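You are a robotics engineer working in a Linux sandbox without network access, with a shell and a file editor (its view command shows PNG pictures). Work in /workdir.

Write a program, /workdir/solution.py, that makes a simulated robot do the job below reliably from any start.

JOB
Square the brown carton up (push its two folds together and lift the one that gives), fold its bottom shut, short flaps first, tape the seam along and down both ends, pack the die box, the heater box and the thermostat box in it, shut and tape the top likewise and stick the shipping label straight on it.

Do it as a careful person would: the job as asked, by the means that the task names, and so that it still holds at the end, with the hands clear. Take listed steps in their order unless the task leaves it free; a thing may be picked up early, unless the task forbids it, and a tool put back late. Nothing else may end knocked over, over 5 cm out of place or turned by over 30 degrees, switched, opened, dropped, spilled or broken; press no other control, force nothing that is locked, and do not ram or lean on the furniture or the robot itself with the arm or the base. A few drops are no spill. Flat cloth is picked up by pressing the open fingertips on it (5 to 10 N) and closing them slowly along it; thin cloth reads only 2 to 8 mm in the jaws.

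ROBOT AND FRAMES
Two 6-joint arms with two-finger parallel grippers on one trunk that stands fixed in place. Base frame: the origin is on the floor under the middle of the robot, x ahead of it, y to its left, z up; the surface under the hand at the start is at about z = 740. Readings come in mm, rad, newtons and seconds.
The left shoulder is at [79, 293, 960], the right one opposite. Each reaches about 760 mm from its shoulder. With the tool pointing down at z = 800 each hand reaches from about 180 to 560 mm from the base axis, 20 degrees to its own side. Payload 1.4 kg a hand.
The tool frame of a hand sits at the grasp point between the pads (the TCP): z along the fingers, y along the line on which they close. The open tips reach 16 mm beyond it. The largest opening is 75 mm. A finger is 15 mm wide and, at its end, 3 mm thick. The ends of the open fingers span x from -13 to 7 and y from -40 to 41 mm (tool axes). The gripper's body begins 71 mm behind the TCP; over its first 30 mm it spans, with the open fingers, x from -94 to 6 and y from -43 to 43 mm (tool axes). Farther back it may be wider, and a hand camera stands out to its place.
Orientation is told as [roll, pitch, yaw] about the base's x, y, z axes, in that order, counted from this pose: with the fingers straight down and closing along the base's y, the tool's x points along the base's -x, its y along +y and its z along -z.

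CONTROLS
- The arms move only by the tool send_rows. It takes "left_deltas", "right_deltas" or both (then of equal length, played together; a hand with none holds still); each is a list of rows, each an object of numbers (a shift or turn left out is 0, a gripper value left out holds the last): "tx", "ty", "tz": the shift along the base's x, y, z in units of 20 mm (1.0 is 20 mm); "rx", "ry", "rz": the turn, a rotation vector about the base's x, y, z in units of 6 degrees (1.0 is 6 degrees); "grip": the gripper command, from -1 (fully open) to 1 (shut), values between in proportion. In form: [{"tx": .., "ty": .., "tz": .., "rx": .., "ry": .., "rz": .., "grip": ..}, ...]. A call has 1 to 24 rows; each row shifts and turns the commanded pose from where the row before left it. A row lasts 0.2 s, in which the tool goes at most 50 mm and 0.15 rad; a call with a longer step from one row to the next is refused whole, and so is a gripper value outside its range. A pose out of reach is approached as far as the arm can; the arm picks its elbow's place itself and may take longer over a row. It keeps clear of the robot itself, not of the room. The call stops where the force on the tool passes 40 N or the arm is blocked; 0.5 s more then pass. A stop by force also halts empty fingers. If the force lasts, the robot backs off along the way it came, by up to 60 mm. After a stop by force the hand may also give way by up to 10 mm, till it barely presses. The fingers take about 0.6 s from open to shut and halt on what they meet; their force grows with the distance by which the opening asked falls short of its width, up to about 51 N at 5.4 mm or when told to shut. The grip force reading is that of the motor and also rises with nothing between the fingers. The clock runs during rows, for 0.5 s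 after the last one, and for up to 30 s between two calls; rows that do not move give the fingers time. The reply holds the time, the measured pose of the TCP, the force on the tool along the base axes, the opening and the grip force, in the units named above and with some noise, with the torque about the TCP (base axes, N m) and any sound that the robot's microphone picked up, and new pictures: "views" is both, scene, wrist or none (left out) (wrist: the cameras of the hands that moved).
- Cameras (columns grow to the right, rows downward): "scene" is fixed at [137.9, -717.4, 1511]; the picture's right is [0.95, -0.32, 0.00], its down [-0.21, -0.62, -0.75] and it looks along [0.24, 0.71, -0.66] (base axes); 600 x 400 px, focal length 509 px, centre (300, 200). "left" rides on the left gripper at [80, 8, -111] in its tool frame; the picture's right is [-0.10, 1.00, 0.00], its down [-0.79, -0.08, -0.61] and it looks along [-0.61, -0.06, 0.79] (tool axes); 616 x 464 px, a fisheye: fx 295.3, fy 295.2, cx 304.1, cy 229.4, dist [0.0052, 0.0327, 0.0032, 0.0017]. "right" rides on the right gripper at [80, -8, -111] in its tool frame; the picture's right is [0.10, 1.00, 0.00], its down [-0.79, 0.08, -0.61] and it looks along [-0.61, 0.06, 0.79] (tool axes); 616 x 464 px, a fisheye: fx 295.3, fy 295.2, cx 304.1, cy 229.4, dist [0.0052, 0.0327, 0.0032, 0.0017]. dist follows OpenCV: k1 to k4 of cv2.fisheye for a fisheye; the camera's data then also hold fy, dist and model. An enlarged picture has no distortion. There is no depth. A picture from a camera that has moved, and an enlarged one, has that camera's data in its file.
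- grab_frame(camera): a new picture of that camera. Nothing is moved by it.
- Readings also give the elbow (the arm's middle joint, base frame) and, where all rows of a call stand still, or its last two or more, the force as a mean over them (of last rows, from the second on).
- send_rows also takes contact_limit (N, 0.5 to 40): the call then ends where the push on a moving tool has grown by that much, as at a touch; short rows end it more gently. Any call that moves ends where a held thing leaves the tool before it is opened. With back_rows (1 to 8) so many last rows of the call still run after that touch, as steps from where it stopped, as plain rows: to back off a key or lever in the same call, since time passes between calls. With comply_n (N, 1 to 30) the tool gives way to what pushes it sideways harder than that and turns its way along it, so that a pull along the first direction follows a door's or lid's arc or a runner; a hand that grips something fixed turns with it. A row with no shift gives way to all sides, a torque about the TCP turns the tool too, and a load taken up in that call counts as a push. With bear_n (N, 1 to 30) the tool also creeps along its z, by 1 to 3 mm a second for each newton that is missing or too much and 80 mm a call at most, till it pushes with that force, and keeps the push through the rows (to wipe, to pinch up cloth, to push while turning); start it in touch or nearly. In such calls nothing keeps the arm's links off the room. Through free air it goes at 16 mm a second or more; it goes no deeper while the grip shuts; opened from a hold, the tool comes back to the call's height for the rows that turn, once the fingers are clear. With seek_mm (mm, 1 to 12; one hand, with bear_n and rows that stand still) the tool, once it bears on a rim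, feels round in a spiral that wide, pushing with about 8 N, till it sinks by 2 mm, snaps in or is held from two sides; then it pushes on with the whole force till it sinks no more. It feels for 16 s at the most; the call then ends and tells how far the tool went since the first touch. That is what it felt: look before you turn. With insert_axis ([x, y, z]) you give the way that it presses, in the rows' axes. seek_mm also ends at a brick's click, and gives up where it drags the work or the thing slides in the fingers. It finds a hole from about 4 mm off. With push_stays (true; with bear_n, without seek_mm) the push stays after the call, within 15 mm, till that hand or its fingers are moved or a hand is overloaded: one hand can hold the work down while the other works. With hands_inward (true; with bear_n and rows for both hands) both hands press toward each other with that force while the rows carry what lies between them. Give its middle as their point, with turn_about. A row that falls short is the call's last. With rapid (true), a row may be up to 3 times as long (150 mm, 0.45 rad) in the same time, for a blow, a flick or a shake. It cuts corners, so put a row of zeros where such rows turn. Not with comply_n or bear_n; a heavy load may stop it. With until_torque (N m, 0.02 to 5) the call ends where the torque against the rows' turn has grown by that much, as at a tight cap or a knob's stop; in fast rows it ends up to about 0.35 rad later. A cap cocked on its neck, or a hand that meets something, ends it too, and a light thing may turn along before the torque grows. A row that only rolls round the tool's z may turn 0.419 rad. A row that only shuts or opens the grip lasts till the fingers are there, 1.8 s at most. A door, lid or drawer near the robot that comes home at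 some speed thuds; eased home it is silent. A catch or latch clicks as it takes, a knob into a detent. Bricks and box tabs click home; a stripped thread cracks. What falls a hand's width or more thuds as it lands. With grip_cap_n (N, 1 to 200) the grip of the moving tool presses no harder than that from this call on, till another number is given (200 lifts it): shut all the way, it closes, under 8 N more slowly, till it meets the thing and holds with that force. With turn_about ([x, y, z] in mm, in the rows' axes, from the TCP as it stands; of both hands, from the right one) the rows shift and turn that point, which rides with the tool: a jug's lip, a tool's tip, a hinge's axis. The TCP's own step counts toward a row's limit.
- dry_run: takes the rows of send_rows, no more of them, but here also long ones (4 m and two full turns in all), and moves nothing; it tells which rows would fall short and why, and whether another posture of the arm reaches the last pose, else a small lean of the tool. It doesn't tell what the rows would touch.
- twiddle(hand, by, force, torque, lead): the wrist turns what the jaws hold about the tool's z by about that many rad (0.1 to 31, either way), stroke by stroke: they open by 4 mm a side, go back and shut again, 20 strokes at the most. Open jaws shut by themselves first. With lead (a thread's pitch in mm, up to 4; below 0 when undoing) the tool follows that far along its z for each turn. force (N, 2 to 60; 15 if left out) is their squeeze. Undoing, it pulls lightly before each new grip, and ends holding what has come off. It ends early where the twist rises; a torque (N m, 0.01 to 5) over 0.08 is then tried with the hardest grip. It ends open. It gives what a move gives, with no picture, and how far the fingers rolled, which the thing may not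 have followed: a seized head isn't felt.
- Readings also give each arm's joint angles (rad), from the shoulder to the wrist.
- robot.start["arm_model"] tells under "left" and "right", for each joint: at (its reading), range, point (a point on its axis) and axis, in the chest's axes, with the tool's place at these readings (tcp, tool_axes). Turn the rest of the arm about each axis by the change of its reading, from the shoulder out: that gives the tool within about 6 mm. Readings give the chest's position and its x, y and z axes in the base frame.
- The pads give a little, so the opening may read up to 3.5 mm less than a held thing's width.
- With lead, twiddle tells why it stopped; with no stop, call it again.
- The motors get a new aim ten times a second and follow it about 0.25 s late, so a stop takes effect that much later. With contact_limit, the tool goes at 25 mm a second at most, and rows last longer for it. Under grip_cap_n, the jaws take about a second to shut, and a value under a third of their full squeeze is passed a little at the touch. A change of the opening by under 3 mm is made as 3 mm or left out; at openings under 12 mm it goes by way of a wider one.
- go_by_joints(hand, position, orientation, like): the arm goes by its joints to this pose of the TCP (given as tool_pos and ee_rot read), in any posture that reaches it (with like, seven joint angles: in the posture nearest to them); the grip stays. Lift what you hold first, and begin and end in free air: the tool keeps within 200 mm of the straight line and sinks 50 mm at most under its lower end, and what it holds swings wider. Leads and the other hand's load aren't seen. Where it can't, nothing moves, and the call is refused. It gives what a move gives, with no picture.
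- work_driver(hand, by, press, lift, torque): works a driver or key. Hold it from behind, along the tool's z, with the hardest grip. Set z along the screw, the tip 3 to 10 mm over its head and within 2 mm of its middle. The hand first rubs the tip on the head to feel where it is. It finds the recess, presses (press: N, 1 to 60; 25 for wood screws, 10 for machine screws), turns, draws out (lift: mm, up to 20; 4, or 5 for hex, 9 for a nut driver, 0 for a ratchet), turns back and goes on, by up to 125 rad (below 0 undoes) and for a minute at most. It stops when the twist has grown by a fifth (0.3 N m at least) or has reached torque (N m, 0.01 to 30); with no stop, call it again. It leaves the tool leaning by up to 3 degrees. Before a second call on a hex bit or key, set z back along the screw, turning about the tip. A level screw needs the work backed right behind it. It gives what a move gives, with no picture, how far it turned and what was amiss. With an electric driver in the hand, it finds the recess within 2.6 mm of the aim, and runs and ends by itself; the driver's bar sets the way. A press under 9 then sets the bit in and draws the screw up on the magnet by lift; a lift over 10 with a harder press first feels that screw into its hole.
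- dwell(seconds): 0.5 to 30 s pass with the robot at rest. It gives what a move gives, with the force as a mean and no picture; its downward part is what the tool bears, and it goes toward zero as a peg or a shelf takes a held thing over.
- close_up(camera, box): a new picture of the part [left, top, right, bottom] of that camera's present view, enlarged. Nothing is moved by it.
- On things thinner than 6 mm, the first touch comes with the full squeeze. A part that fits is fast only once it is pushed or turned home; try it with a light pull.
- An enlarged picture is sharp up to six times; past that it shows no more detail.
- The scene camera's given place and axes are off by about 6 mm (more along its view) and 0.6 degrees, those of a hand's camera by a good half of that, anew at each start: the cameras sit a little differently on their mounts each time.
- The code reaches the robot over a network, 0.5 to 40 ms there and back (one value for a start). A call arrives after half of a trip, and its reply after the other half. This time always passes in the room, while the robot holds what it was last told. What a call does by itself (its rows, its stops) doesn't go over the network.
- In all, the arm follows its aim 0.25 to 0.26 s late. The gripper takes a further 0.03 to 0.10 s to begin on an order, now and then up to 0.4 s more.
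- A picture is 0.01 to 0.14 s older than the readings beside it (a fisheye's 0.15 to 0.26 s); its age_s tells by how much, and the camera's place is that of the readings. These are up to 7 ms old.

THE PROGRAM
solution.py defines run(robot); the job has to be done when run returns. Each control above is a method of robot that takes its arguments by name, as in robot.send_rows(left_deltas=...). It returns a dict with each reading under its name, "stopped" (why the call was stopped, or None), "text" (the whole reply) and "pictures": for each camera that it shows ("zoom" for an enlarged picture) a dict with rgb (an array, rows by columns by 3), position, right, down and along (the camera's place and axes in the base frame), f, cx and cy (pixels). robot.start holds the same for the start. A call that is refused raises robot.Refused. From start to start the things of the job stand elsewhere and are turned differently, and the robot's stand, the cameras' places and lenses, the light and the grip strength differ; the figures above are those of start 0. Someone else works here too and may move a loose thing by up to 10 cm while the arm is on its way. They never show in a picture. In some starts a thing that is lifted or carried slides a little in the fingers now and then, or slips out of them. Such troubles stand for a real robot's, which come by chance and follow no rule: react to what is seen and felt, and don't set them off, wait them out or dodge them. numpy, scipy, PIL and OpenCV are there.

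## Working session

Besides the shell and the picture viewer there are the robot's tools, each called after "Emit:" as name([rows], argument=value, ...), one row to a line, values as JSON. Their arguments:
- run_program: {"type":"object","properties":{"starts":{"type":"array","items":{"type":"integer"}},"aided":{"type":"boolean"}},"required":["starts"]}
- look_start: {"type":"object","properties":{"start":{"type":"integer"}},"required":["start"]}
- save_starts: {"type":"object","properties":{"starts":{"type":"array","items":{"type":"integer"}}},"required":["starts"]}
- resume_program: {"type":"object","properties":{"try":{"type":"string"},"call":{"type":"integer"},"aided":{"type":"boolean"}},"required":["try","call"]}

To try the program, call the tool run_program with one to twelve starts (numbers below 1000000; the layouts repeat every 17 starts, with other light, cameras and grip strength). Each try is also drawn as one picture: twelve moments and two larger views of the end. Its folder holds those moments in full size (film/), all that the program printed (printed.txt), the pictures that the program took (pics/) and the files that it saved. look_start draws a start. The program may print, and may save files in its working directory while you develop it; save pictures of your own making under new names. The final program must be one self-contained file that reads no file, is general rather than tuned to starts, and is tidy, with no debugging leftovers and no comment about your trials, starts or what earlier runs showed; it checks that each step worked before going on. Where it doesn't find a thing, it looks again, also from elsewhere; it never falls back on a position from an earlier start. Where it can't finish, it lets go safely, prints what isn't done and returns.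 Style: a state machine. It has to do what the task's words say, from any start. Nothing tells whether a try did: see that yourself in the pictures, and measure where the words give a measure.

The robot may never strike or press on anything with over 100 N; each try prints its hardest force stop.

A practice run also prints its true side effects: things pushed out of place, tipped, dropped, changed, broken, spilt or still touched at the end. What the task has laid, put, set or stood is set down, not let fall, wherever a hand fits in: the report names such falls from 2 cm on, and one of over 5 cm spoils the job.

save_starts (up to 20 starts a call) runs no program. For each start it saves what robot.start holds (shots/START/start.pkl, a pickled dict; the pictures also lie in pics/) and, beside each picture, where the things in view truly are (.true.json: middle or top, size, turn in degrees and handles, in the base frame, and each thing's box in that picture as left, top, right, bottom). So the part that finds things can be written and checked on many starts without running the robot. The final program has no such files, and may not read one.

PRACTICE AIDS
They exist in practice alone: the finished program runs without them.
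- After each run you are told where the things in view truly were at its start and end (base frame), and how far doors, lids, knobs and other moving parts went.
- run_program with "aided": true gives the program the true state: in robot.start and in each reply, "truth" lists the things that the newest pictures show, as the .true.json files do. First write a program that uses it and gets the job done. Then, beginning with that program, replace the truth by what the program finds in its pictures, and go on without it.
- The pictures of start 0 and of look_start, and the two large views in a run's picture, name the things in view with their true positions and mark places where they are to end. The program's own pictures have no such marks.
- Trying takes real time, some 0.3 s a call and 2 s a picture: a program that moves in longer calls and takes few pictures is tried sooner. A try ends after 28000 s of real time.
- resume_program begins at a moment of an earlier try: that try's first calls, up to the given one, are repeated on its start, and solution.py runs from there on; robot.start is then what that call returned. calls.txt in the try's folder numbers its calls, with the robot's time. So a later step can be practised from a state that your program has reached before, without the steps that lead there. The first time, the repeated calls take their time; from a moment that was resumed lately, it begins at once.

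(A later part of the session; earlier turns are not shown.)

```bash
cd /workdir && ls runs/122_start93 | head -30 && wc -l runs/122_start93/log.txt runs/122_start98/log.txt && cat tools/l.sh && grep -n -i "trouble\|state\|slip" runs/122_start93/log.txt | cut -c1-200 | tail -50
```

```text
calls.txt
ck_0000_survey.pkl
ck_0014_ready_gun.pkl
ck_0031_ready_gun.pkl
ck_0032_make_room.pkl
ck_0047_make_room.pkl
ck_0047_square_up.pkl
ck_0094_square_up.pkl
ck_0096_stand_up.pkl
ck_0109_fold_short_flap.pkl
ck_0131_fold_short_flap.pkl
ck_0143_crease_short_flaps.pkl
ck_0155_fold_long_flap.pkl
ck_0182_fold_long_flap.pkl
ck_0196_tape_end.pkl
ck_0252_check_tape.pkl
ck_0254_tape_end.pkl
ck_0317_ready_gun.pkl
ck_0333_ready_gun.pkl
ck_0345_ready_gun.pkl
ck_0368_ready_gun.pkl
ck_0370_check_tape.pkl
ck_0371_tip_over.pkl
ck_0395_stand_up.pkl
ck_0408_find_box.pkl
ck_0415_pack.pkl
ck_0460_find_box.pkl
ck_0463_pack.pkl
ck_0486_find_box.pkl
ck_0494_pack.pkl
   783 runs/122_start93/log.txt
   814 runs/122_start98/log.txt
  1597 total
#!/bin/bash
# l.sh RUN FROM TO [width]: compact log between two call numbers
awk -v a=$2 -v b=$3 '/^\[[0-9]+\]/{n=substr($1,2)+0} n>=a && n<=b' $( [ -d runs/$1 ] && echo runs/$1/log.txt || echo runs/$1*/log.txt ) | sed -E -e 's/<[a-z_]+:[0-9]+//g' -e 's/ +/ /g' -e 's/\[ /[/g' -e 's/([0-9])\.[0-9]+/\1/g' -e 's/\. / /g' -e 's/\.\]/]/g' -e 's/-0([] ])/0\1/g' | cut -c1-${4:-190} | uniq
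395:TROUBLE the right hand was stopped: stopped in row 24 (right hand): the held thing left the tool; the commanded pose is now the measured one ['tape_end:2182', 'put:1601', 'approach:744', 'travel:7
613:TROUBLE the left hand was stopped: stopped in row 7 (left hand): the held thing left the tool; the commanded pose is now the measured one ['pack:2268', 'approach:744', 'travel:729', 'move:2443', '
638:TROUBLE the hand doesn't get down to the heater box ['pack:2252', 'take:1558', 'grasp:1542', 'expect:35']
659:TROUBLE the left hand was stopped: stopped in row 4 (left hand): the force on the tool passed its limit at 40 N (the readings are from after the stop); the commanded pose is now the measured one [
680:TROUBLE the hand doesn't get down to the heater box ['pack:2252', 'take:1558', 'grasp:1542', 'expect:35']
702:TROUBLE the hand doesn't get down to the heater box ['pack:2252', 'take:1558', 'grasp:1542', 'expect:35']
725:TROUBLE the hand doesn't get down to the heater box ['pack:2252', 'take:1558', 'grasp:1542', 'expect:35']
745:TROUBLE the hand doesn't get down to the heater box ['pack:2252', 'take:1558', 'grasp:1542', 'expect:35']
```

```bash
cd /workdir && wc -l src/*.py
```

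```text
   117 src/a_geo.py
   303 src/b_arm.py
   212 src/c_things.py
   145 src/d_space.py
   114 src/dev.py
   267 src/e_see.py
   237 src/f_sight.py
   349 src/g_skill.py
   775 src/h_job.py
    12 src/survey.py
     4 src/z_run.py
  2535 total
```

```bash
cd /workdir && sed -n 595,700p runs/122_start93/log.txt | sed -E -e 's/<[a-z_]+:[0-9]+//g' -e 's/ +/ /g' -e 's/\[ /[/g' -e 's/([0-9])\.[0-9]+/\1/g' -e 's/\. / /g' -e 's/\.\]/]/g' | cut -c1-210
```

```text
[472] t818 clamp:1382 | l [471 20 811] e[-2 4 -2] r1 F[-1 6 -2] g0 | r [329 -127 819] e[7 -0 5] r2 F[-2 -4 -0] g0
[473] t820 clamp:1382 | l [481 17 811] e[8 1 1 ] r2 F[-1 1 -0] g0 | r [320 -125 806] e[-1 1 -4 ] r0 F[-0 -0 1] g0
[474] t821 clamp:1384 | l [492 26 819] e[3 -3 5] r1 F[-5 2 0] g0 | r [302 -136 813] e[-4 4 -0] r1 F[2 2 -1] g0
[475] t822 clamp:1385 | l [495 32 898] e[2 -0 -2] r0 F[-2 -0 -2] g0 | r [303 -142 904] e[0 1 3] r1 F[0 0 -2] g0
[476] t825 make_way:775<shift_car | l [608 303 1132] e[-1 -2 -2] r1 F[4 -0 2] g0 | r [335 -367 1105] e[-4 2 0] r0 F[-0 -0 -2] g0
[477] pic#108 scene C[356,-4,792]y43t90 lw=88
 LOCATE carton x=[403 -55 -137 92 0 -0 0 0] err=[-3 0 -0]
[478] t828 make_way:775 | r [290 -357 968] e[-1 -5 -4] r2 F[-1 0 -2] g0
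[479] t832 grasp:1535 | l [402 183 826] e[-5 -0 -0] r1 F[-1 1 2] g0
[480] t833 grasp:1535 | l [407 185 826] e[-1 0 -1] r1 F[-2 -0 0] g69
[481] pic#109 left C[356,-4,792]y43t90 fb=90 kb=90 lw=88 rb=90
 RECHECK heater box x=[408 181 -98] err=[-2 1 -0] m1 s1 n62
[482] t834 grasp:1537 | l [408 176 803] e[0 -1 -0] r0 F[1 0 1] g69
[483] t836 grasp:1538 | l [412 169 776] e[4 -0 1] r1 F[0 1 1] g69
[484] t839 grasp:1543 | l [409 164 759] e[2 -0 -0] r1 F[0 2 4] g46
[485] t841 take:1559 | l [408 167 801] e[0 -1 1] r0 F[-0 0 -3] g46
[486] TEXT ['stopped in row 7 (left hand): the held thing left the tool; the commanded pose is now the measured one']
[486] t844 pack:2268 | l [470 174 893] e[0 0 0] r0 F[-0 1 -2] g27
TROUBLE the left hand was stopped: stopped in row 7 (left hand): the held thing left the tool; the commanded pose is now the measured one ['pack:2268', 'approach:744', 'travel:729', 'move:2443', 'move:382', 'se
=== find_box call 486 t844
[488] t847 let_go:1595 | l [469 176 892] e[-0 2 -0] r0 F[2 -2 -1] g69
[489] t849 back_off:1627 | l [439 193 989] e[-6 7 -0] r1 F[-1 -1 -2] g69 | r [267 -423 1038] e[1 0 -1] r1 F[-1 2 -2] g0
 REALIGN {'left'}
[491] pic#110 scene C[356,-4,792]y43t90 fb=90 kb=90 rb=90
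 LOCATE carton x=[403 -55 -137 92 0 -0 0 0] err=[-3 0 -0]
[492] pic#111 scene C[356,-4,792]y43t90 fb=90 kb=90 rb=90
 LOCATE label feeder x=[585 187 -91] err=[-2 1 -0]
[493] pic#112 scene C[356,-4,792]y43t90 fb=90 kb=90 rb=90
 LOCATE thermostat box x=[642 19 -65] err=[-3 0 -0]
[494] pic#113 scene C[356,-4,792]y43t90 fb=90 kb=90 rb=90
 LOCATE heater box x=[447 180 -114] err=[-2 2 -0]
=== pack call 494 t850
[495] pic#114 scene C[356,-4,792]y43t90 fb=90 kb=90 rb=90
 LOCATE carton x=[403 -55 -137 92 0 -0 0 0] err=[-3 0 -0]
[496] t854 grasp:1535 | l [452 188 834] e[4 6 7] r2 F[-0 0 1] g69
[497] pic#115 left C[356,-4,792]y43t90 fb=90 kb=90 lb=90 rb=90
 RECHECK heater box x=[450 177 -113] err=[0 -0 0] m1 s1 n60
[499] t856 grasp:1537 | l [450 174 802] e[1 1 -1] r0 F[-2 1 0] g69
[500] t857 grasp:1537 | l [448 174 805] e[-1 1 1] r1 F[-2 1 -1] g69
[501] t858 grasp:1537 | l [451 173 805] e[2 0 1] r0 F[2 0 -2] g69
[501] t858 grasp:1537 | l [451 173 805] e[2 0 1] r0 F[2 0 -2] g69
[502] t859 grasp:1538 | l [449 170 789] e[3 3 13] r1 F[-2 2 9] g68
[503] t860 grasp:1541 | l [450 170 788] e[4 3 12] r1 F[-4 4 15] g68
TROUBLE the hand doesn't get down to the heater box ['pack:2252', 'take:1558', 'grasp:1542', 'expect:35']
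=== find_box call 503 t860
[505] t863 back_off:1627 | l [458 189 868] e[-0 -0 -0] r0 F[0 -1 -2] g69 | r [264 -422 1047] e[-0 0 -1] r0 F[-1 1 -2] g0
[506] pic#116 scene C[356,-4,792]y43t90 fb=90 kb=90 lb=90 rb=90
 LOCATE carton x=[403 -55 -137 92 0 -0 0 0] err=[-3 0 -0]
[507] pic#117 scene C[356,-4,792]y43t90 fb=90 kb=90 lb=90 rb=90
 LOCATE label feeder x=[585 187 -91] err=[-2 1 -0]
[508] pic#118 scene C[356,-4,792]y43t90 fb=90 kb=90 lb=90 rb=90
 LOCATE thermostat box x=[642 19 -65] err=[-3 0 -0]
[509] pic#119 scene C[356,-4,792]y43t90 fb=90 kb=90 lb=90 rb=90
 LOCATE heater box x=[447 180 -114] err=[-2 2 -0]
=== pack call 509 t863
[510] pic#120 scene C[356,-4,792]y43t90 fb=90 kb=90 lb=90 rb=90
 LOCATE carton x=[403 -55 -137 92 0 -0 0 0] err=[-3 0 -0]
[511] t867 grasp:1535 | l [450 183 829] e[2 0 2] r0 F[0 0 1] g69
[512] pic#121 left C[356,-4,792]y43t90 fb=90 kb=90 lb=90 rb=90
 RECHECK heater box x=[449 176 -114] err=[-0 -1 -1] m1 s1 n61
[514] t869 grasp:1537 | l [448 173 802] e[0 0 -1] r0 F[-1 -0 0] g69
[514] t869 grasp:1537 | l [448 173 802] e[0 0 -1] r0 F[-1 -0 0] g69
[515] TEXT ['stopped in row 4 (left hand): the force on the tool passed its limit at 40 N (the readings are from after the stop); the commanded pose is now the measured one']
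[515] t870 grasp:1538 | l [449 170 790] e[0 0 0] r0 F[-2 0 3] g68
TROUBLE the left hand was stopped: stopped in row 4 (left hand): the force on the tool passed its limit at 40 N (the readings are from after the stop); the commanded pose is now the measured one ['pack:2252', '
=== find_box call 515 t870
[517] t874 back_off:1627 | l [455 190 871] e[-1 -0 -0] r0 F[-0 -0 -2] g69 | r [263 -419 1053] e[1 0 -4] r1 F[-0 1 -2] g0
 REALIGN {'left'}
[519] pic#122 scene C[356,-4,792]y43t90 fb=90 kb=90 lb=90 rb=90
 LOCATE carton x=[403 -55 -137 92 0 -0 0 0] err=[-3 0 -0]
[520] pic#123 scene C[356,-4,792]y43t90 fb=90 kb=90 lb=90 rb=90
 LOCATE label feeder x=[585 187 -91] err=[-2 1 -0]
[521] pic#124 scene C[356,-4,792]y43t90 fb=90 kb=90 lb=90 rb=90
 LOCATE thermostat box x=[642 19 -65] err=[-3 0 -0]
[522] pic#125 scene C[356,-4,792]y43t90 fb=90 kb=90 lb=90 rb=90
 LOCATE heater box x=[447 180 -114] err=[-2 2 -0]
=== pack call 522 t874
[523] pic#126 scene C[356,-4,792]y43t90 fb=90 kb=90 lb=90 rb=90
 LOCATE carton x=[403 -55 -137 92 0 -0 0 0] err=[-3 0 -0]
[524] t878 grasp:1535 | l [450 182 828] e[2 0 0] r1 F[-0 0 1] g69
[525] pic#127 left C[356,-4,792]y43t90 fb=90 kb=90 lb=90 rb=90
 RECHECK heater box x=[451 176 -114] err=[0 -1 -0] m1 s1 n61
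[526] t879 grasp:1537 | l [449 174 803] e[-0 1 -1] r0 F[1 0 1] g69
[527] t880 grasp:1538 | l [449 169 789] e[3 3 14] r0 F[-3 3 10] g68
[528] t881 grasp:1541 | l [449 168 788] e[3 3 13] r1 F[-5 5 16] g68
TROUBLE the hand doesn't get down to the heater box ['pack:2252', 'take:1558', 'grasp:1542', 'expect:35']
=== find_box call 528 t881
[530] t884 back_off:1627 | l [458 187 869] e[-0 -1 -0] r1 F[-1 0 -2] g69 | r [259 -417 1067] e[-0 1 3] r1 F[-1 1 -2] g0
[531] pic#128 scene C[356,-4,792]y43t90 fb=90 kb=90 lb=90 rb=90
 LOCATE carton x=[403 -55 -137 92 0 -0 0 0] err=[-3 0 -0]
[532] pic#129 scene C[356,-4,792]y43t90 fb=90 kb=90 lb=90 rb=90
 LOCATE label feeder x=[585 187 -91] err=[-2 1 -0]
[533] pic#130 scene C[356,-4,792]y43t90 fb=90 kb=90 lb=90 rb=90
 LOCATE thermostat box x=[642 19 -65] err=[-3 0 -0]
[534] pic#131 scene C[356,-4,792]y43t90 fb=90 kb=90 lb=90 rb=90
 LOCATE heater box x=[447 180 -114] err=[-2 2 -0]
=== pack call 534 t884
[535] pic#132 scene C[356,-4,792]y43t90 fb=90 kb=90 lb=90 rb=90
 LOCATE carton x=[403 -55 -137 92 0 -0 0 0] err=[-3 0 -0]
[536] t888 make_way:775 | r [264 -443 1074] e[1 2 6] r2 F[0 -1 2] g0
[537] t889 grasp:1535 | l [450 182 829] e[2 -0 2] r1 F[0 1 0] g69
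[538] pic#133 left C[356,-4,792]y43t90 fb=90 kb=90 lb=90 rb=90
 RECHECK heater box x=[451 176 -114] err=[1 -2 -0] m1 s1 n59
[540] t891 grasp:1537 | l [450 172 802] e[0 -0 -1] r0 F[-2 1 1] g69
[540] t891 grasp:1537 | l [450 172 802] e[0 -0 -1] r0 F[-2 1 1] g69
[541] t892 grasp:1538 | l [450 169 789] e[3 3 14] r0 F[-3 2 11] g68
```

```bash
cd /workdir && cat src/g_skill.py
```

```text
# ---------------------------------------------------------------- the hands' skills

class Grip:
    """How a thing is held: the TCP and the tool's axes in the thing's own axes, the width between the jaws, and its drawbacks."""

    def __init__(self, at, R, width, opening, squeeze, cost=0.0):
        self.at, self.R, self.width, self.opening, self.squeeze, self.cost = at, R, width, opening, squeeze, cost

    def goal(self, x, up=0.0, back=0.0, **how):
        R = rz(x[2]) @ self.R
        return Goal(on_table(x) + rz(x[2]) @ self.at + up*EZ - back*R[:, 2], R, point=TCP, **how)

    def moved(self, shift, turn=np.eye(3)):
        return Grip(shift + turn @ self.at, turn @ self.R, self.width, self.opening, self.squeeze, self.cost)


class Hands:
    """What the hands can do."""
    SIDES = {LEFT: 0, RIGHT: 180}
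    CLAMP_RANGE = -138, -42
    BACKING = (-25, 90), (-20, -16), (-4, -16, 0)
    HOLDING = (36, 90), (36, 62), (37, 30, 2), (38, 16, 6), (38, 2, 12)

    def __init__(self, rig):
        self.rig, self.space = rig, Space(rig)
        self.sight = Sight(rig, self.space)
        self.things, self.carton = self.sight.things, self.sight.things['carton']
        self.held, self.packed, self.tries = {}, [], 1

    def stand_aside(self, *hands):
        self.space.make_way(self.sight.wide.eye, self.carton.corners(), hands, 270)

    def lean(self, h, slants, spots, later=(), twists=(0, -25, 25)):
        """Axes in which shut fingers best reach these spots (a place and the heading of the push), as for a push along x.

        At the later spots the carton has come along."""
        options = grid(slants, range(-30, 55, 10), twists, (1, -1))
        R = np.array([frame(V(tand(slant), side*tand(pitch), -1), y=-side*EX) @ rz(twist) for slant, pitch, twist, side in options])
        rate = np.min([self.space.rate(h, at, rz(a) @ R, gap=0, tips=False, **{how: ['carton']})
                       for how, places in (('touching', spots), ('without', later)) for at, a in places], 0)
        best = np.argmax(np.minimum(rate, 22) - np.abs(options[:, :3] - V(slants[0], 10, 0)) @ V(0.15, 0.05, 0.08))
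        expect(rate[best] > -5*self.tries, f'no room for the {h} hand')
        return R[best]

    def press(self, h, normal, force, point=TIP):
        """Presses on a face that is about where the hand is meant to be; returns how much farther on it is."""
        start = self.rig.wanted(h, point)[0]
        for _ in range(4):
            self.rig.move(**{h: Goal(push=force*normal, point=point)})
            at = self.rig.wanted(h, point)[0]
            beyond = (self.rig.where(h, point) - at) @ normal
            self.rig.move(**{h: Goal(at + beyond*normal, push=force*normal, point=point)}, speed=60)
            if abs(beyond) < 3:
                break
        return (self.rig.where(h, point) - start) @ normal

    def clamp(self, strides, half, hover, squeeze, planted=None):
        """Takes the carton between the shut fingers of both hands and carries it along paths of middles and headings.

        The flat one is first pushed up to a planted hand, so that the tips on the table get under its thin edge. Before each
        of these strides the hold is checked, and the arms make up for their lag."""
        rig, path = self.rig, sum(strides, [])
        (first, a), (last, b) = path[0], path[-1]
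        stops = [(first, a), (first + hover*EZ, a), *path[1:], (last + hover*EZ, b)]
        R, offset, wide = {}, dict.fromkeys(HANDS, np.zeros(3)), 11 if planted else 20

        def facing(h, c):
            return self.SIDES[h] - 90 + 0.6*(c + 90)
        for h, side in self.SIDES.items():
            spots = [(middle - (half + wide - 4)*toward(c + side), facing(h, c)) for middle, c in stops]
            R[h] = self.lean(h, (12, 20, 4) if planted else (32, 40, 48, 22), spots[:2], spots[2:])

        def goals(middle, c, out, force=None, lift=0, down=0):
            return {h: Goal(middle + offset[h] - (half + out)*toward(c + side), rz(facing(h, c)) @ R[h], 0,
                            None if force is None else force*toward(c + side) + (lift - down*(h == planted))*EZ)
                    for h, side in self.SIDES.items()}

        def go(*steps, **how):
            rig.move(**{h: [goals(*step)[h] for step in steps] for h in HANDS}, **how)

        def check(c):
            span = (rig.where(RIGHT) - rig.where(LEFT)) @ toward(c)
            expect(-25 < span - 2*half < 15, "the carton isn't between the fingers")
        self.space.approach(**goals(first + hover*EZ, a, wide + 6))
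        self.sight.recheck('carton', *HANDS)
        go((first + 25*bool(planted)*EZ, a, wide), settle=3)
        if planted:
            go((first - 6*EZ, a, wide, 0), speed=60)
            offset = {h: (rig.where(h) - first + 0.25*rig.force(h))*EZ + 1.5*(1 - 2*(h == planted))*EZ for h in HANDS}
            back = toward(a + self.SIDES[planted])
            go((first, a, wide, 0, 0, 6), (first - (wide + 4)*back, a, -4, 0, 0, 6), speed=30)
            go((first - wide*back, a, 0, squeeze, 0, 6), speed=30)
        else:
            go((first, a, wide, 0), (first, a, -4, 0), (first, a, 0, squeeze/2), speed=40)
        c = a
        for stride in strides:
            check(c)
            for h in HANDS:
                rig.steer(h, [toward(c), EZ][:1 + bool(planted)])
            steps = [(*stop, 0, squeeze, 0.7*len(self.packed)) for stop in stride]
            go(*steps, *[(last, b, 0, 0)]*(stride is strides[-1]), speed=70, turn=20)
            c = stride[-1][1]
        go((last + 3*EZ, b, wide, 0), speed=60)
        go((last + hover*EZ, b, wide + 6))

    def quarter_turns(self, yaw, turn):
        """Splits a turn of the carton into clampings: for each the side that is taken (0 to 3) and the share of the turn done."""
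        steps, done = [], 0.0
        while not steps or abs(turn - done) > 2:
            headings = wrap(yaw + done + 90*np.arange(4) + 90) - 90
            gains = np.clip(headings + turn - done, *self.CLAMP_RANGE) - headings
            usable = (headings >= self.CLAMP_RANGE[0] - 8) & (headings <= self.CLAMP_RANGE[1] + 8)
            side = int(np.argmin(np.abs(turn - done - gains) + 1000*~usable + 3*(np.arange(4) % 2)))
            done += gains[side]
            steps.append((side, min(1.0, done/turn) if abs(turn) > 2 else 1.0))
        return steps[:-1] + [(steps[-1][0], 1.0)]

    def sweep(self, states, sides):
        """Points that the carton covers in these states, with room for the fingers on these sides."""
        a, b = self.carton.reach()
        sheet = grid(np.linspace(-a, a, int(a/15)), np.linspace(-b, b, int(b/15)), [15] if self.carton.flat else [25, 75])
        fingers = grid((-1, 1), (-15, 0, 15), (45,)) if self.carton.flat else np.zeros((0, 3))
        return np.vstack([on_table(x) + np.vstack([sheet, fingers*V((a, b)[side % 2] + 35, 1, 1) @ rz(90*side).T]) @ rz(x[2]).T
                          for x, side in zip(states, sides)])

    def way_for_carton(self, target, loose=()):
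        """The clearest way to a place and heading: its states, the side that is clamped at each, and the least room on it."""
        start = self.carton.x[:3]
        steps = self.quarter_turns(start[2], target[2] - start[2])
        shares = np.concatenate([np.linspace(a, b, 6) for a, (_, b) in zip([0] + [share for _, share in steps], steps)])
        sides = np.repeat([side for side, _ in steps], 6)
        ways = []
        for bulge in grid((0, -25, 25, -50), (0, -25, 25, -50, 50), (0,)):
            states = start + shares[:, None]*(target - start) + np.sin(math.pi*shares)[:, None]*bulge
            room = np.array([self.space.distance(self.sweep([x], [side]), ['carton', *loose]).min() for x, side in zip(states, sides)])
            ways.append((np.minimum(room, 20).mean() + min(room[1:].min(), 15) - 0.04*norm(bulge), states, room[1:].min()))
            if ways[-1][0] >= 35:
                break
        _, states, room = max(ways, key=lambda way: way[0])
        return states, sides, room

    def shift_carton(self, target, slack=V(15, 15, 5)):
        """Slides the carton to a place and heading; where it has stayed behind the soft arms, they then aim farther."""
        carton, last = self.carton, False
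        for attempt in range(7):
            self.sight.locate('carton')
            miss = target - carton.x[:3]
            if (np.abs(miss) < slack*max(1, attempt/3)).all():
                return
            states, sides, _ = self.way_for_carton(target + last*0.7*np.clip(miss, -12, 12))
            last = len(sides) == 6
            height = TABLE if carton.flat else carton.middle()[2] + 18
            path = [(V(x, y, height), wrap(yaw + 90*sides[0])) for x, y, yaw in states[:6]]
            lifted = [(middle + (11 if carton.flat else 4)*EZ, a) for middle, a in path]
            how = (70, 5 if sides[0] % 2 else 8, RIGHT if sides[0] == 2 else LEFT) if carton.flat else (90, 6)
            strides = [path[:1] + lifted, lifted[-1:], [lifted[-1], path[-1]]] if self.packed else [[path[0], *lifted, path[-1]]]
            self.clamp(strides, carton.reach()[sides[0] % 2] + carton.flat, *how)
            carton.x[:3] = states[5]
        raise Trouble("the carton doesn't go where it should")

    def turn_carton(self, degrees, place=None):
        """Slides the standing carton to its place, with either end toward this heading."""
        yaw = self.carton.x[2]
        self.shift_carton(V(*(self.bench if place is None else place), yaw + wrap(degrees - yaw, 180)))

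    def roll_carton(self, before, height, place, form, *others):
        """Rolls the carton a quarter turn away from the robot, into another form, and sets it down at a place.

        It is lifted by a point on its ends, so far before its middle and at this height, and swings round by its own weight.
        While both ends are open it would shear if it hung free, so then an edge stays on the table."""
        carton = self.carton
        carton.x[2] = a = wrap(carton.x[2] + 90, 180) - 90
        ahead, lying = toward(a + 90), carton.form.lying
        at = carton.place - before*ahead + height*EZ + lying*(height - 72)/tand(carton.x[3])*toward(a)
        beyond = before + (74 if not lying else 52 if carton.form.lower_shut else 121)
        clear, short, early = (18, 10, 0) if form.lower_shut else (8, 24, 25)
        end = on_table(place) + (height - early - (74 if lying else 121))*ahead + (beyond - 1)*EZ
        top = end*FLAT + (TABLE + math.hypot(beyond, height) + clear)*EZ - short*ahead
        path = [(at + s*(top - at), a) for s in np.linspace(0, 1, 4)] + [(top + s*(end - top) + lift*EZ, a) for s, lift in ((0.5, 0), (1, 0), (1, -1))]
        carton.forms = [carton.form, form, *others]
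        try:
            self.clamp([path[:4], path[4:]], 104, 100, 5)
            carton.x[:2], carton.form = place, form
        finally:
            carton.x[3], carton.doubt[3] = 90 if form.lower_shut else carton.x[3], 3 if form.lower_shut else 12
            self.lose_sight((carton.x[:2] + place)/2, (220, 300, 176))

    def lose_sight(self, place, size):
        """Till the carton is seen again, the arms keep out of all the room that it may take up."""
        self.space.things['carton'] = bulk(V(*place[:2], self.carton.x[2]), size)

    def fold(self, flap, path, rest, remedy=None):
        """One hand pushes a flap in about its crease, while the other keeps the carton from sliding; it springs back to rest.

        The path gives the fingertips' way inward and upward from the crease, and the slope and strength of their push.
        Too weak a push would slide down the flap and too strong a one over its edge, so it is suited to the flap on the way.
        The other hand stays behind the far wall; for the last flap it holds the far one down, lest the short ones jam between them."""
        rig, carton, last = self.rig, self.carton, flap == 3
        crease, inward = carton.crease(flap)
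        h, a = (LEFT if inward[1] < 0 else RIGHT), heading(inward)
        across = (carton.LONG, carton.SHORT)[flap > 1] + carton.CARD
        above, before, *way, stay = self.HOLDING if last else self.BACKING

        def spot(d, z, far=False):
            return crease + (across - d if far else d)*inward + z*EZ + 30*far*last*cross(EZ, inward)
        form, carton.form = carton.form, carton.form.folded(120, *range(flap - last, flap + 1))
        try:
            pusher = rz(a) @ self.lean(h, (22, 30, 14), [(spot(*step[:2]), a) for step in [(-25, 90), *path]])
            holder = rz(a + 180) @ self.lean(OTHER[h], (25, 33, 17), [(spot(*step[:2], True), a + 180) for step in (above, stay)])
        finally:
            carton.form = form

        def go(*steps, **how):
            rig.move(**{h: [Goal(spot(d, z), pusher, 0, push) for (d, z, push), _ in steps],
                        OTHER[h]: [Goal(spot(d, z, True), holder, 0, push) for _, (d, z, push) in steps]}, **how)

        def push(step, more=0):
            d, z, slope, force = step
            force = force*np.clip((slope - form.flaps[flap] + 5)/25, 0, 1) + more
            return (d, z, force*(cosd(slope)*inward - sind(slope)*EZ)), (*stay[:2], (0.3*last - 0.7)*force*cosd(slope)*inward - stay[2]*EZ)

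        def behind(step):
            """How far the fingertips are short of their way inward, measured from the other hand."""
            return step[0] + (rig.where(OTHER[h]) - rig.where(h)) @ inward - across + stay[0] - 2
        self.space.approach(**{h: Goal(spot(-25, 90), pusher, 0), OTHER[h]: Goal(spot(*above, True), holder, 0)})
        self.sight.recheck('carton', *HANDS)
        crease = carton.crease(flap)[0]
        go(((-22, 57, None), (*before, None)), settle=3)
        carton.forms = [form.folded(angle, flap) for angle in (rest, 0, rest/2)]
        go(*[((-12, 57, TOUCH), (d, z, -force*EZ)) for d, z, force in (*way, stay)], *map(push, path[:3]), speed=60)
        more = 0
        for done, step in zip(path[2:-3], path[3:-2]):
            more += 0.1*np.clip(behind(done), -15, 15)
            go(push(step, more), speed=60)
        expect(behind(path[-3]) < 27, "the flap doesn't give", remedy)
        go(*map(push, path[-2:]), speed=60, hold=10*(flap > 1))
        expect(norm(rig.lag(h)) < 20 and abs(behind(path[-1])) < 17, "the flap doesn't go down", remedy)
        go(((50, 22, TOUCH), (*(way or [stay])[-1][:2], TOUCH)), ((35, 55, TOUCH), (*before, TOUCH)), speed=80)
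        go(((25, 90, None), (*above, None)))
        carton.form, carton.forms = carton.forms[0], []

    def rate_grips(self, h, name, grips, x):
        """How well a thing in this state can be taken with each grip."""
        at, R = (np.array([getattr(grip, part) for grip in grips]) for part in ('at', 'R'))
        at, R, gaps = on_table(x) + at @ rz(x[2]).T, rz(x[2]) @ R, np.array([grip.opening for grip in grips])
        rate = np.zeros(len(grips))
        for gap in set(gaps):
            k = gaps == gap
            rate[k] = np.min([self.space.rate(h, at[k] - back*R[k, :, 2], R[k], TCP, gap=gap, without=[name]) for back in (0, 35, 70)], 0)
        return rate

    def grasp(self, h, name, grip):
        rig, arm, thing = self.rig, self.rig.arm[h], self.things[name]
        self.space.approach(**{h: grip.goal(thing.x, back=70, gap=grip.opening)})
        self.sight.recheck(name, h)
        rig.move(**{h: grip.goal(thing.x, back=30)}, settle=2)
        rig.move(**{h: grip.goal(thing.x, push=TOUCH)}, speed=80)
        if norm(rig.lag(h, TCP)) > 7:
            rig.steer(h, [], TCP)
            rig.move(**{h: grip.goal(thing.x, push=TOUCH)})
        expect(norm(rig.lag(h, TCP)) < 13, f"the hand doesn't get down to the {name}")
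        rig.move(**{h: Goal(gap=0, push=TOUCH)}, hold=7, cap=grip.squeeze)
        if not -6 < rig.gap(h) - grip.width < 4:
            if name in BOXES:
                thing.forms = [form for form in box_forms(name) if -4 < rig.gap(h) - 2*form[0].half[1] < 3] or thing.forms
            rig.move(**{h: Goal(gap=grip.opening, push=TOUCH)}, hold=3, cap=200)
            raise Trouble(f"the {name} isn't in the fingers")
        off = grip.R.T @ (thing.axes.T @ (rig.where(h, TCP) - thing.place) - grip.at)
        grip = grip.moved(grip.R @ (off*V(1, 0, 1)))
        balls = thing.balls()
        arm.held = np.column_stack([(balls[:, :3] - grip.at) @ grip.R, balls[:, 3]])
        arm.load = thing.weight, arm.held[:, :3].mean(0)
        self.held[h] = name, grip
        del self.space.things[name]

    def take(self, h, name, grip):
        self.grasp(h, name, grip)
        self.rig.move(**{h: self.held[h][1].goal(self.things[name].x, up=25)}, speed=100)

    def feel_grip(self, h):
        name, grip = self.held[h]
        expect(self.rig.gap(h) > grip.width - 8, f'the {name} has slipped out of the fingers')
        return name, grip

    def check_grip(self, h, form, *cameras):
        """Looks how a held thing sits in the fingers by now."""
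        name, grip = self.feel_grip(h)
        tcp, R = self.rig.pose(h)
        axes = R @ grip.R.T
        seen = self.sight.check_hold(h, form, tcp - axes @ grip.at, axes, (5, 1.5, 5, 0.7, 5, 0.7), *cameras)
        if seen is not None:
            origin, axes = seen
            self.held[h] = name, Grip(axes.T @ (tcp - origin), axes.T @ R, grip.width, grip.opening, grip.squeeze)

    def lower(self, h, goals):
        """Takes what a hand holds down through these goals, till it bears on something; returns how far above the last it is."""
        rig = self.rig
        free = rig.force(h)[2]
        for k, goal in enumerate(goals + goals[-1:]*3):
            if k >= len(goals):
                if rig.lag(h, TCP)[2] < 4:
                    break
                rig.steer(h, [EX, EY], TCP, 0.8)
            rig.move(**{h: goal}, speed=50)
            if rig.force(h)[2] - free > 9 and rig.lag(h, TCP)[2] > 3:
                break
        self.feel_grip(h)
        return (rig.where(h, TCP) - goals[-1].at)[2]

    def let_go(self, h, gap):
        name, _ = self.held.pop(h)
        arm = self.rig.arm[h]
        arm.held, arm.load = np.zeros((0, 4)), None
        self.rig.move(**{h: Goal(gap=gap, push=TOUCH)}, hold=3, cap=200)
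        return name

    def put(self, h, x):
        """Sets what a hand holds down on the table."""
        grip = self.held[h][1]
        self.space.approach(**{h: grip.goal(x, up=42)})
        self.rig.move(**{h: grip.goal(x, up=34)}, settle=3)
        self.lower(h, [grip.goal(x, up=up, push=TOUCH) for up in (20, 8, -2)])
        self.leave(h, x)

    def leave(self, h, x):
        name, grip = self.held[h]
        self.things[name].x, self.space.things[name] = x, self.things[name]
        self.let_go(h, grip.opening)
        self.rig.move(**{h: grip.goal(x, back=70)})

    def back_off(self):
        """Takes both hands off whatever they touch; what they have lost is noted as lying about."""
        self.rig.call('dwell', seconds=0.6)
        for h, (name, grip) in list(self.held.items()):
            if self.rig.gap(h) < grip.width - 8:
                self.space.things[self.let_go(h, grip.opening)] = self.things[name]
                self.things[name].forms = fallen_forms(name)
        goals = {}
        for h in HANDS:
            at, R = self.rig.where(h), self.rig.wanted(h)[1]
            away = unit((at - self.carton.place)*FLAT)
            ways = np.array([at + far*unit(way) for far in (100, 70, 35, 10) for way in (-R[:, 2], EZ - R[:, 2], EZ, EZ + away, EZ - unit(at*EY))])
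            q, margin = self.rig.arm[h].solve(ways - R @ TIP, np.array([R]*len(ways)))
            worth = np.minimum(np.minimum(margin, self.space.room({h: q})), 15) - 0.7*np.arange(len(ways))
            goals[h] = [Goal(at, push=TOUCH), Goal(ways[np.argmax(worth)])]
        self.rig.move(**goals, speed=100)
        self.rig.realign()
```

```bash
cd /workdir && cat tools/raw.py; python3 tools/raw.py 122_start93:114,115,121,127; ls runs/122_start93/*.png runs/122_start93/film | head -30
```

```text
exec(open('/workdir/tools/sv.py').read())
import sys
ims=[]
for a in sys.argv[1:]:
    r,ks=a.split(':'); d='/workdir/runs/'+r; F=files(d); n=len(glob.glob(d+'/sv_*.pkl'))
    for k in map(int,ks.split(',')):
        im=np.array(Image.open(F[len(F)-n+k-1]).convert('RGB')).copy(); cv2.putText(im,r[-7:]+'#'+str(k),(5,25),0,0.8,(255,255,0),2); ims.append(im)
sheet(ims,w=480)
runs/122_start93/film.png

runs/122_start93/film:
00_0s.png
01_42s.png
02_67s.png
03_105s.png
04_167s.png
05_212s.png
06_313s.png
07_387s.png
08_534s.png
09_754s.png
10_835s.png
11_951s.png
```

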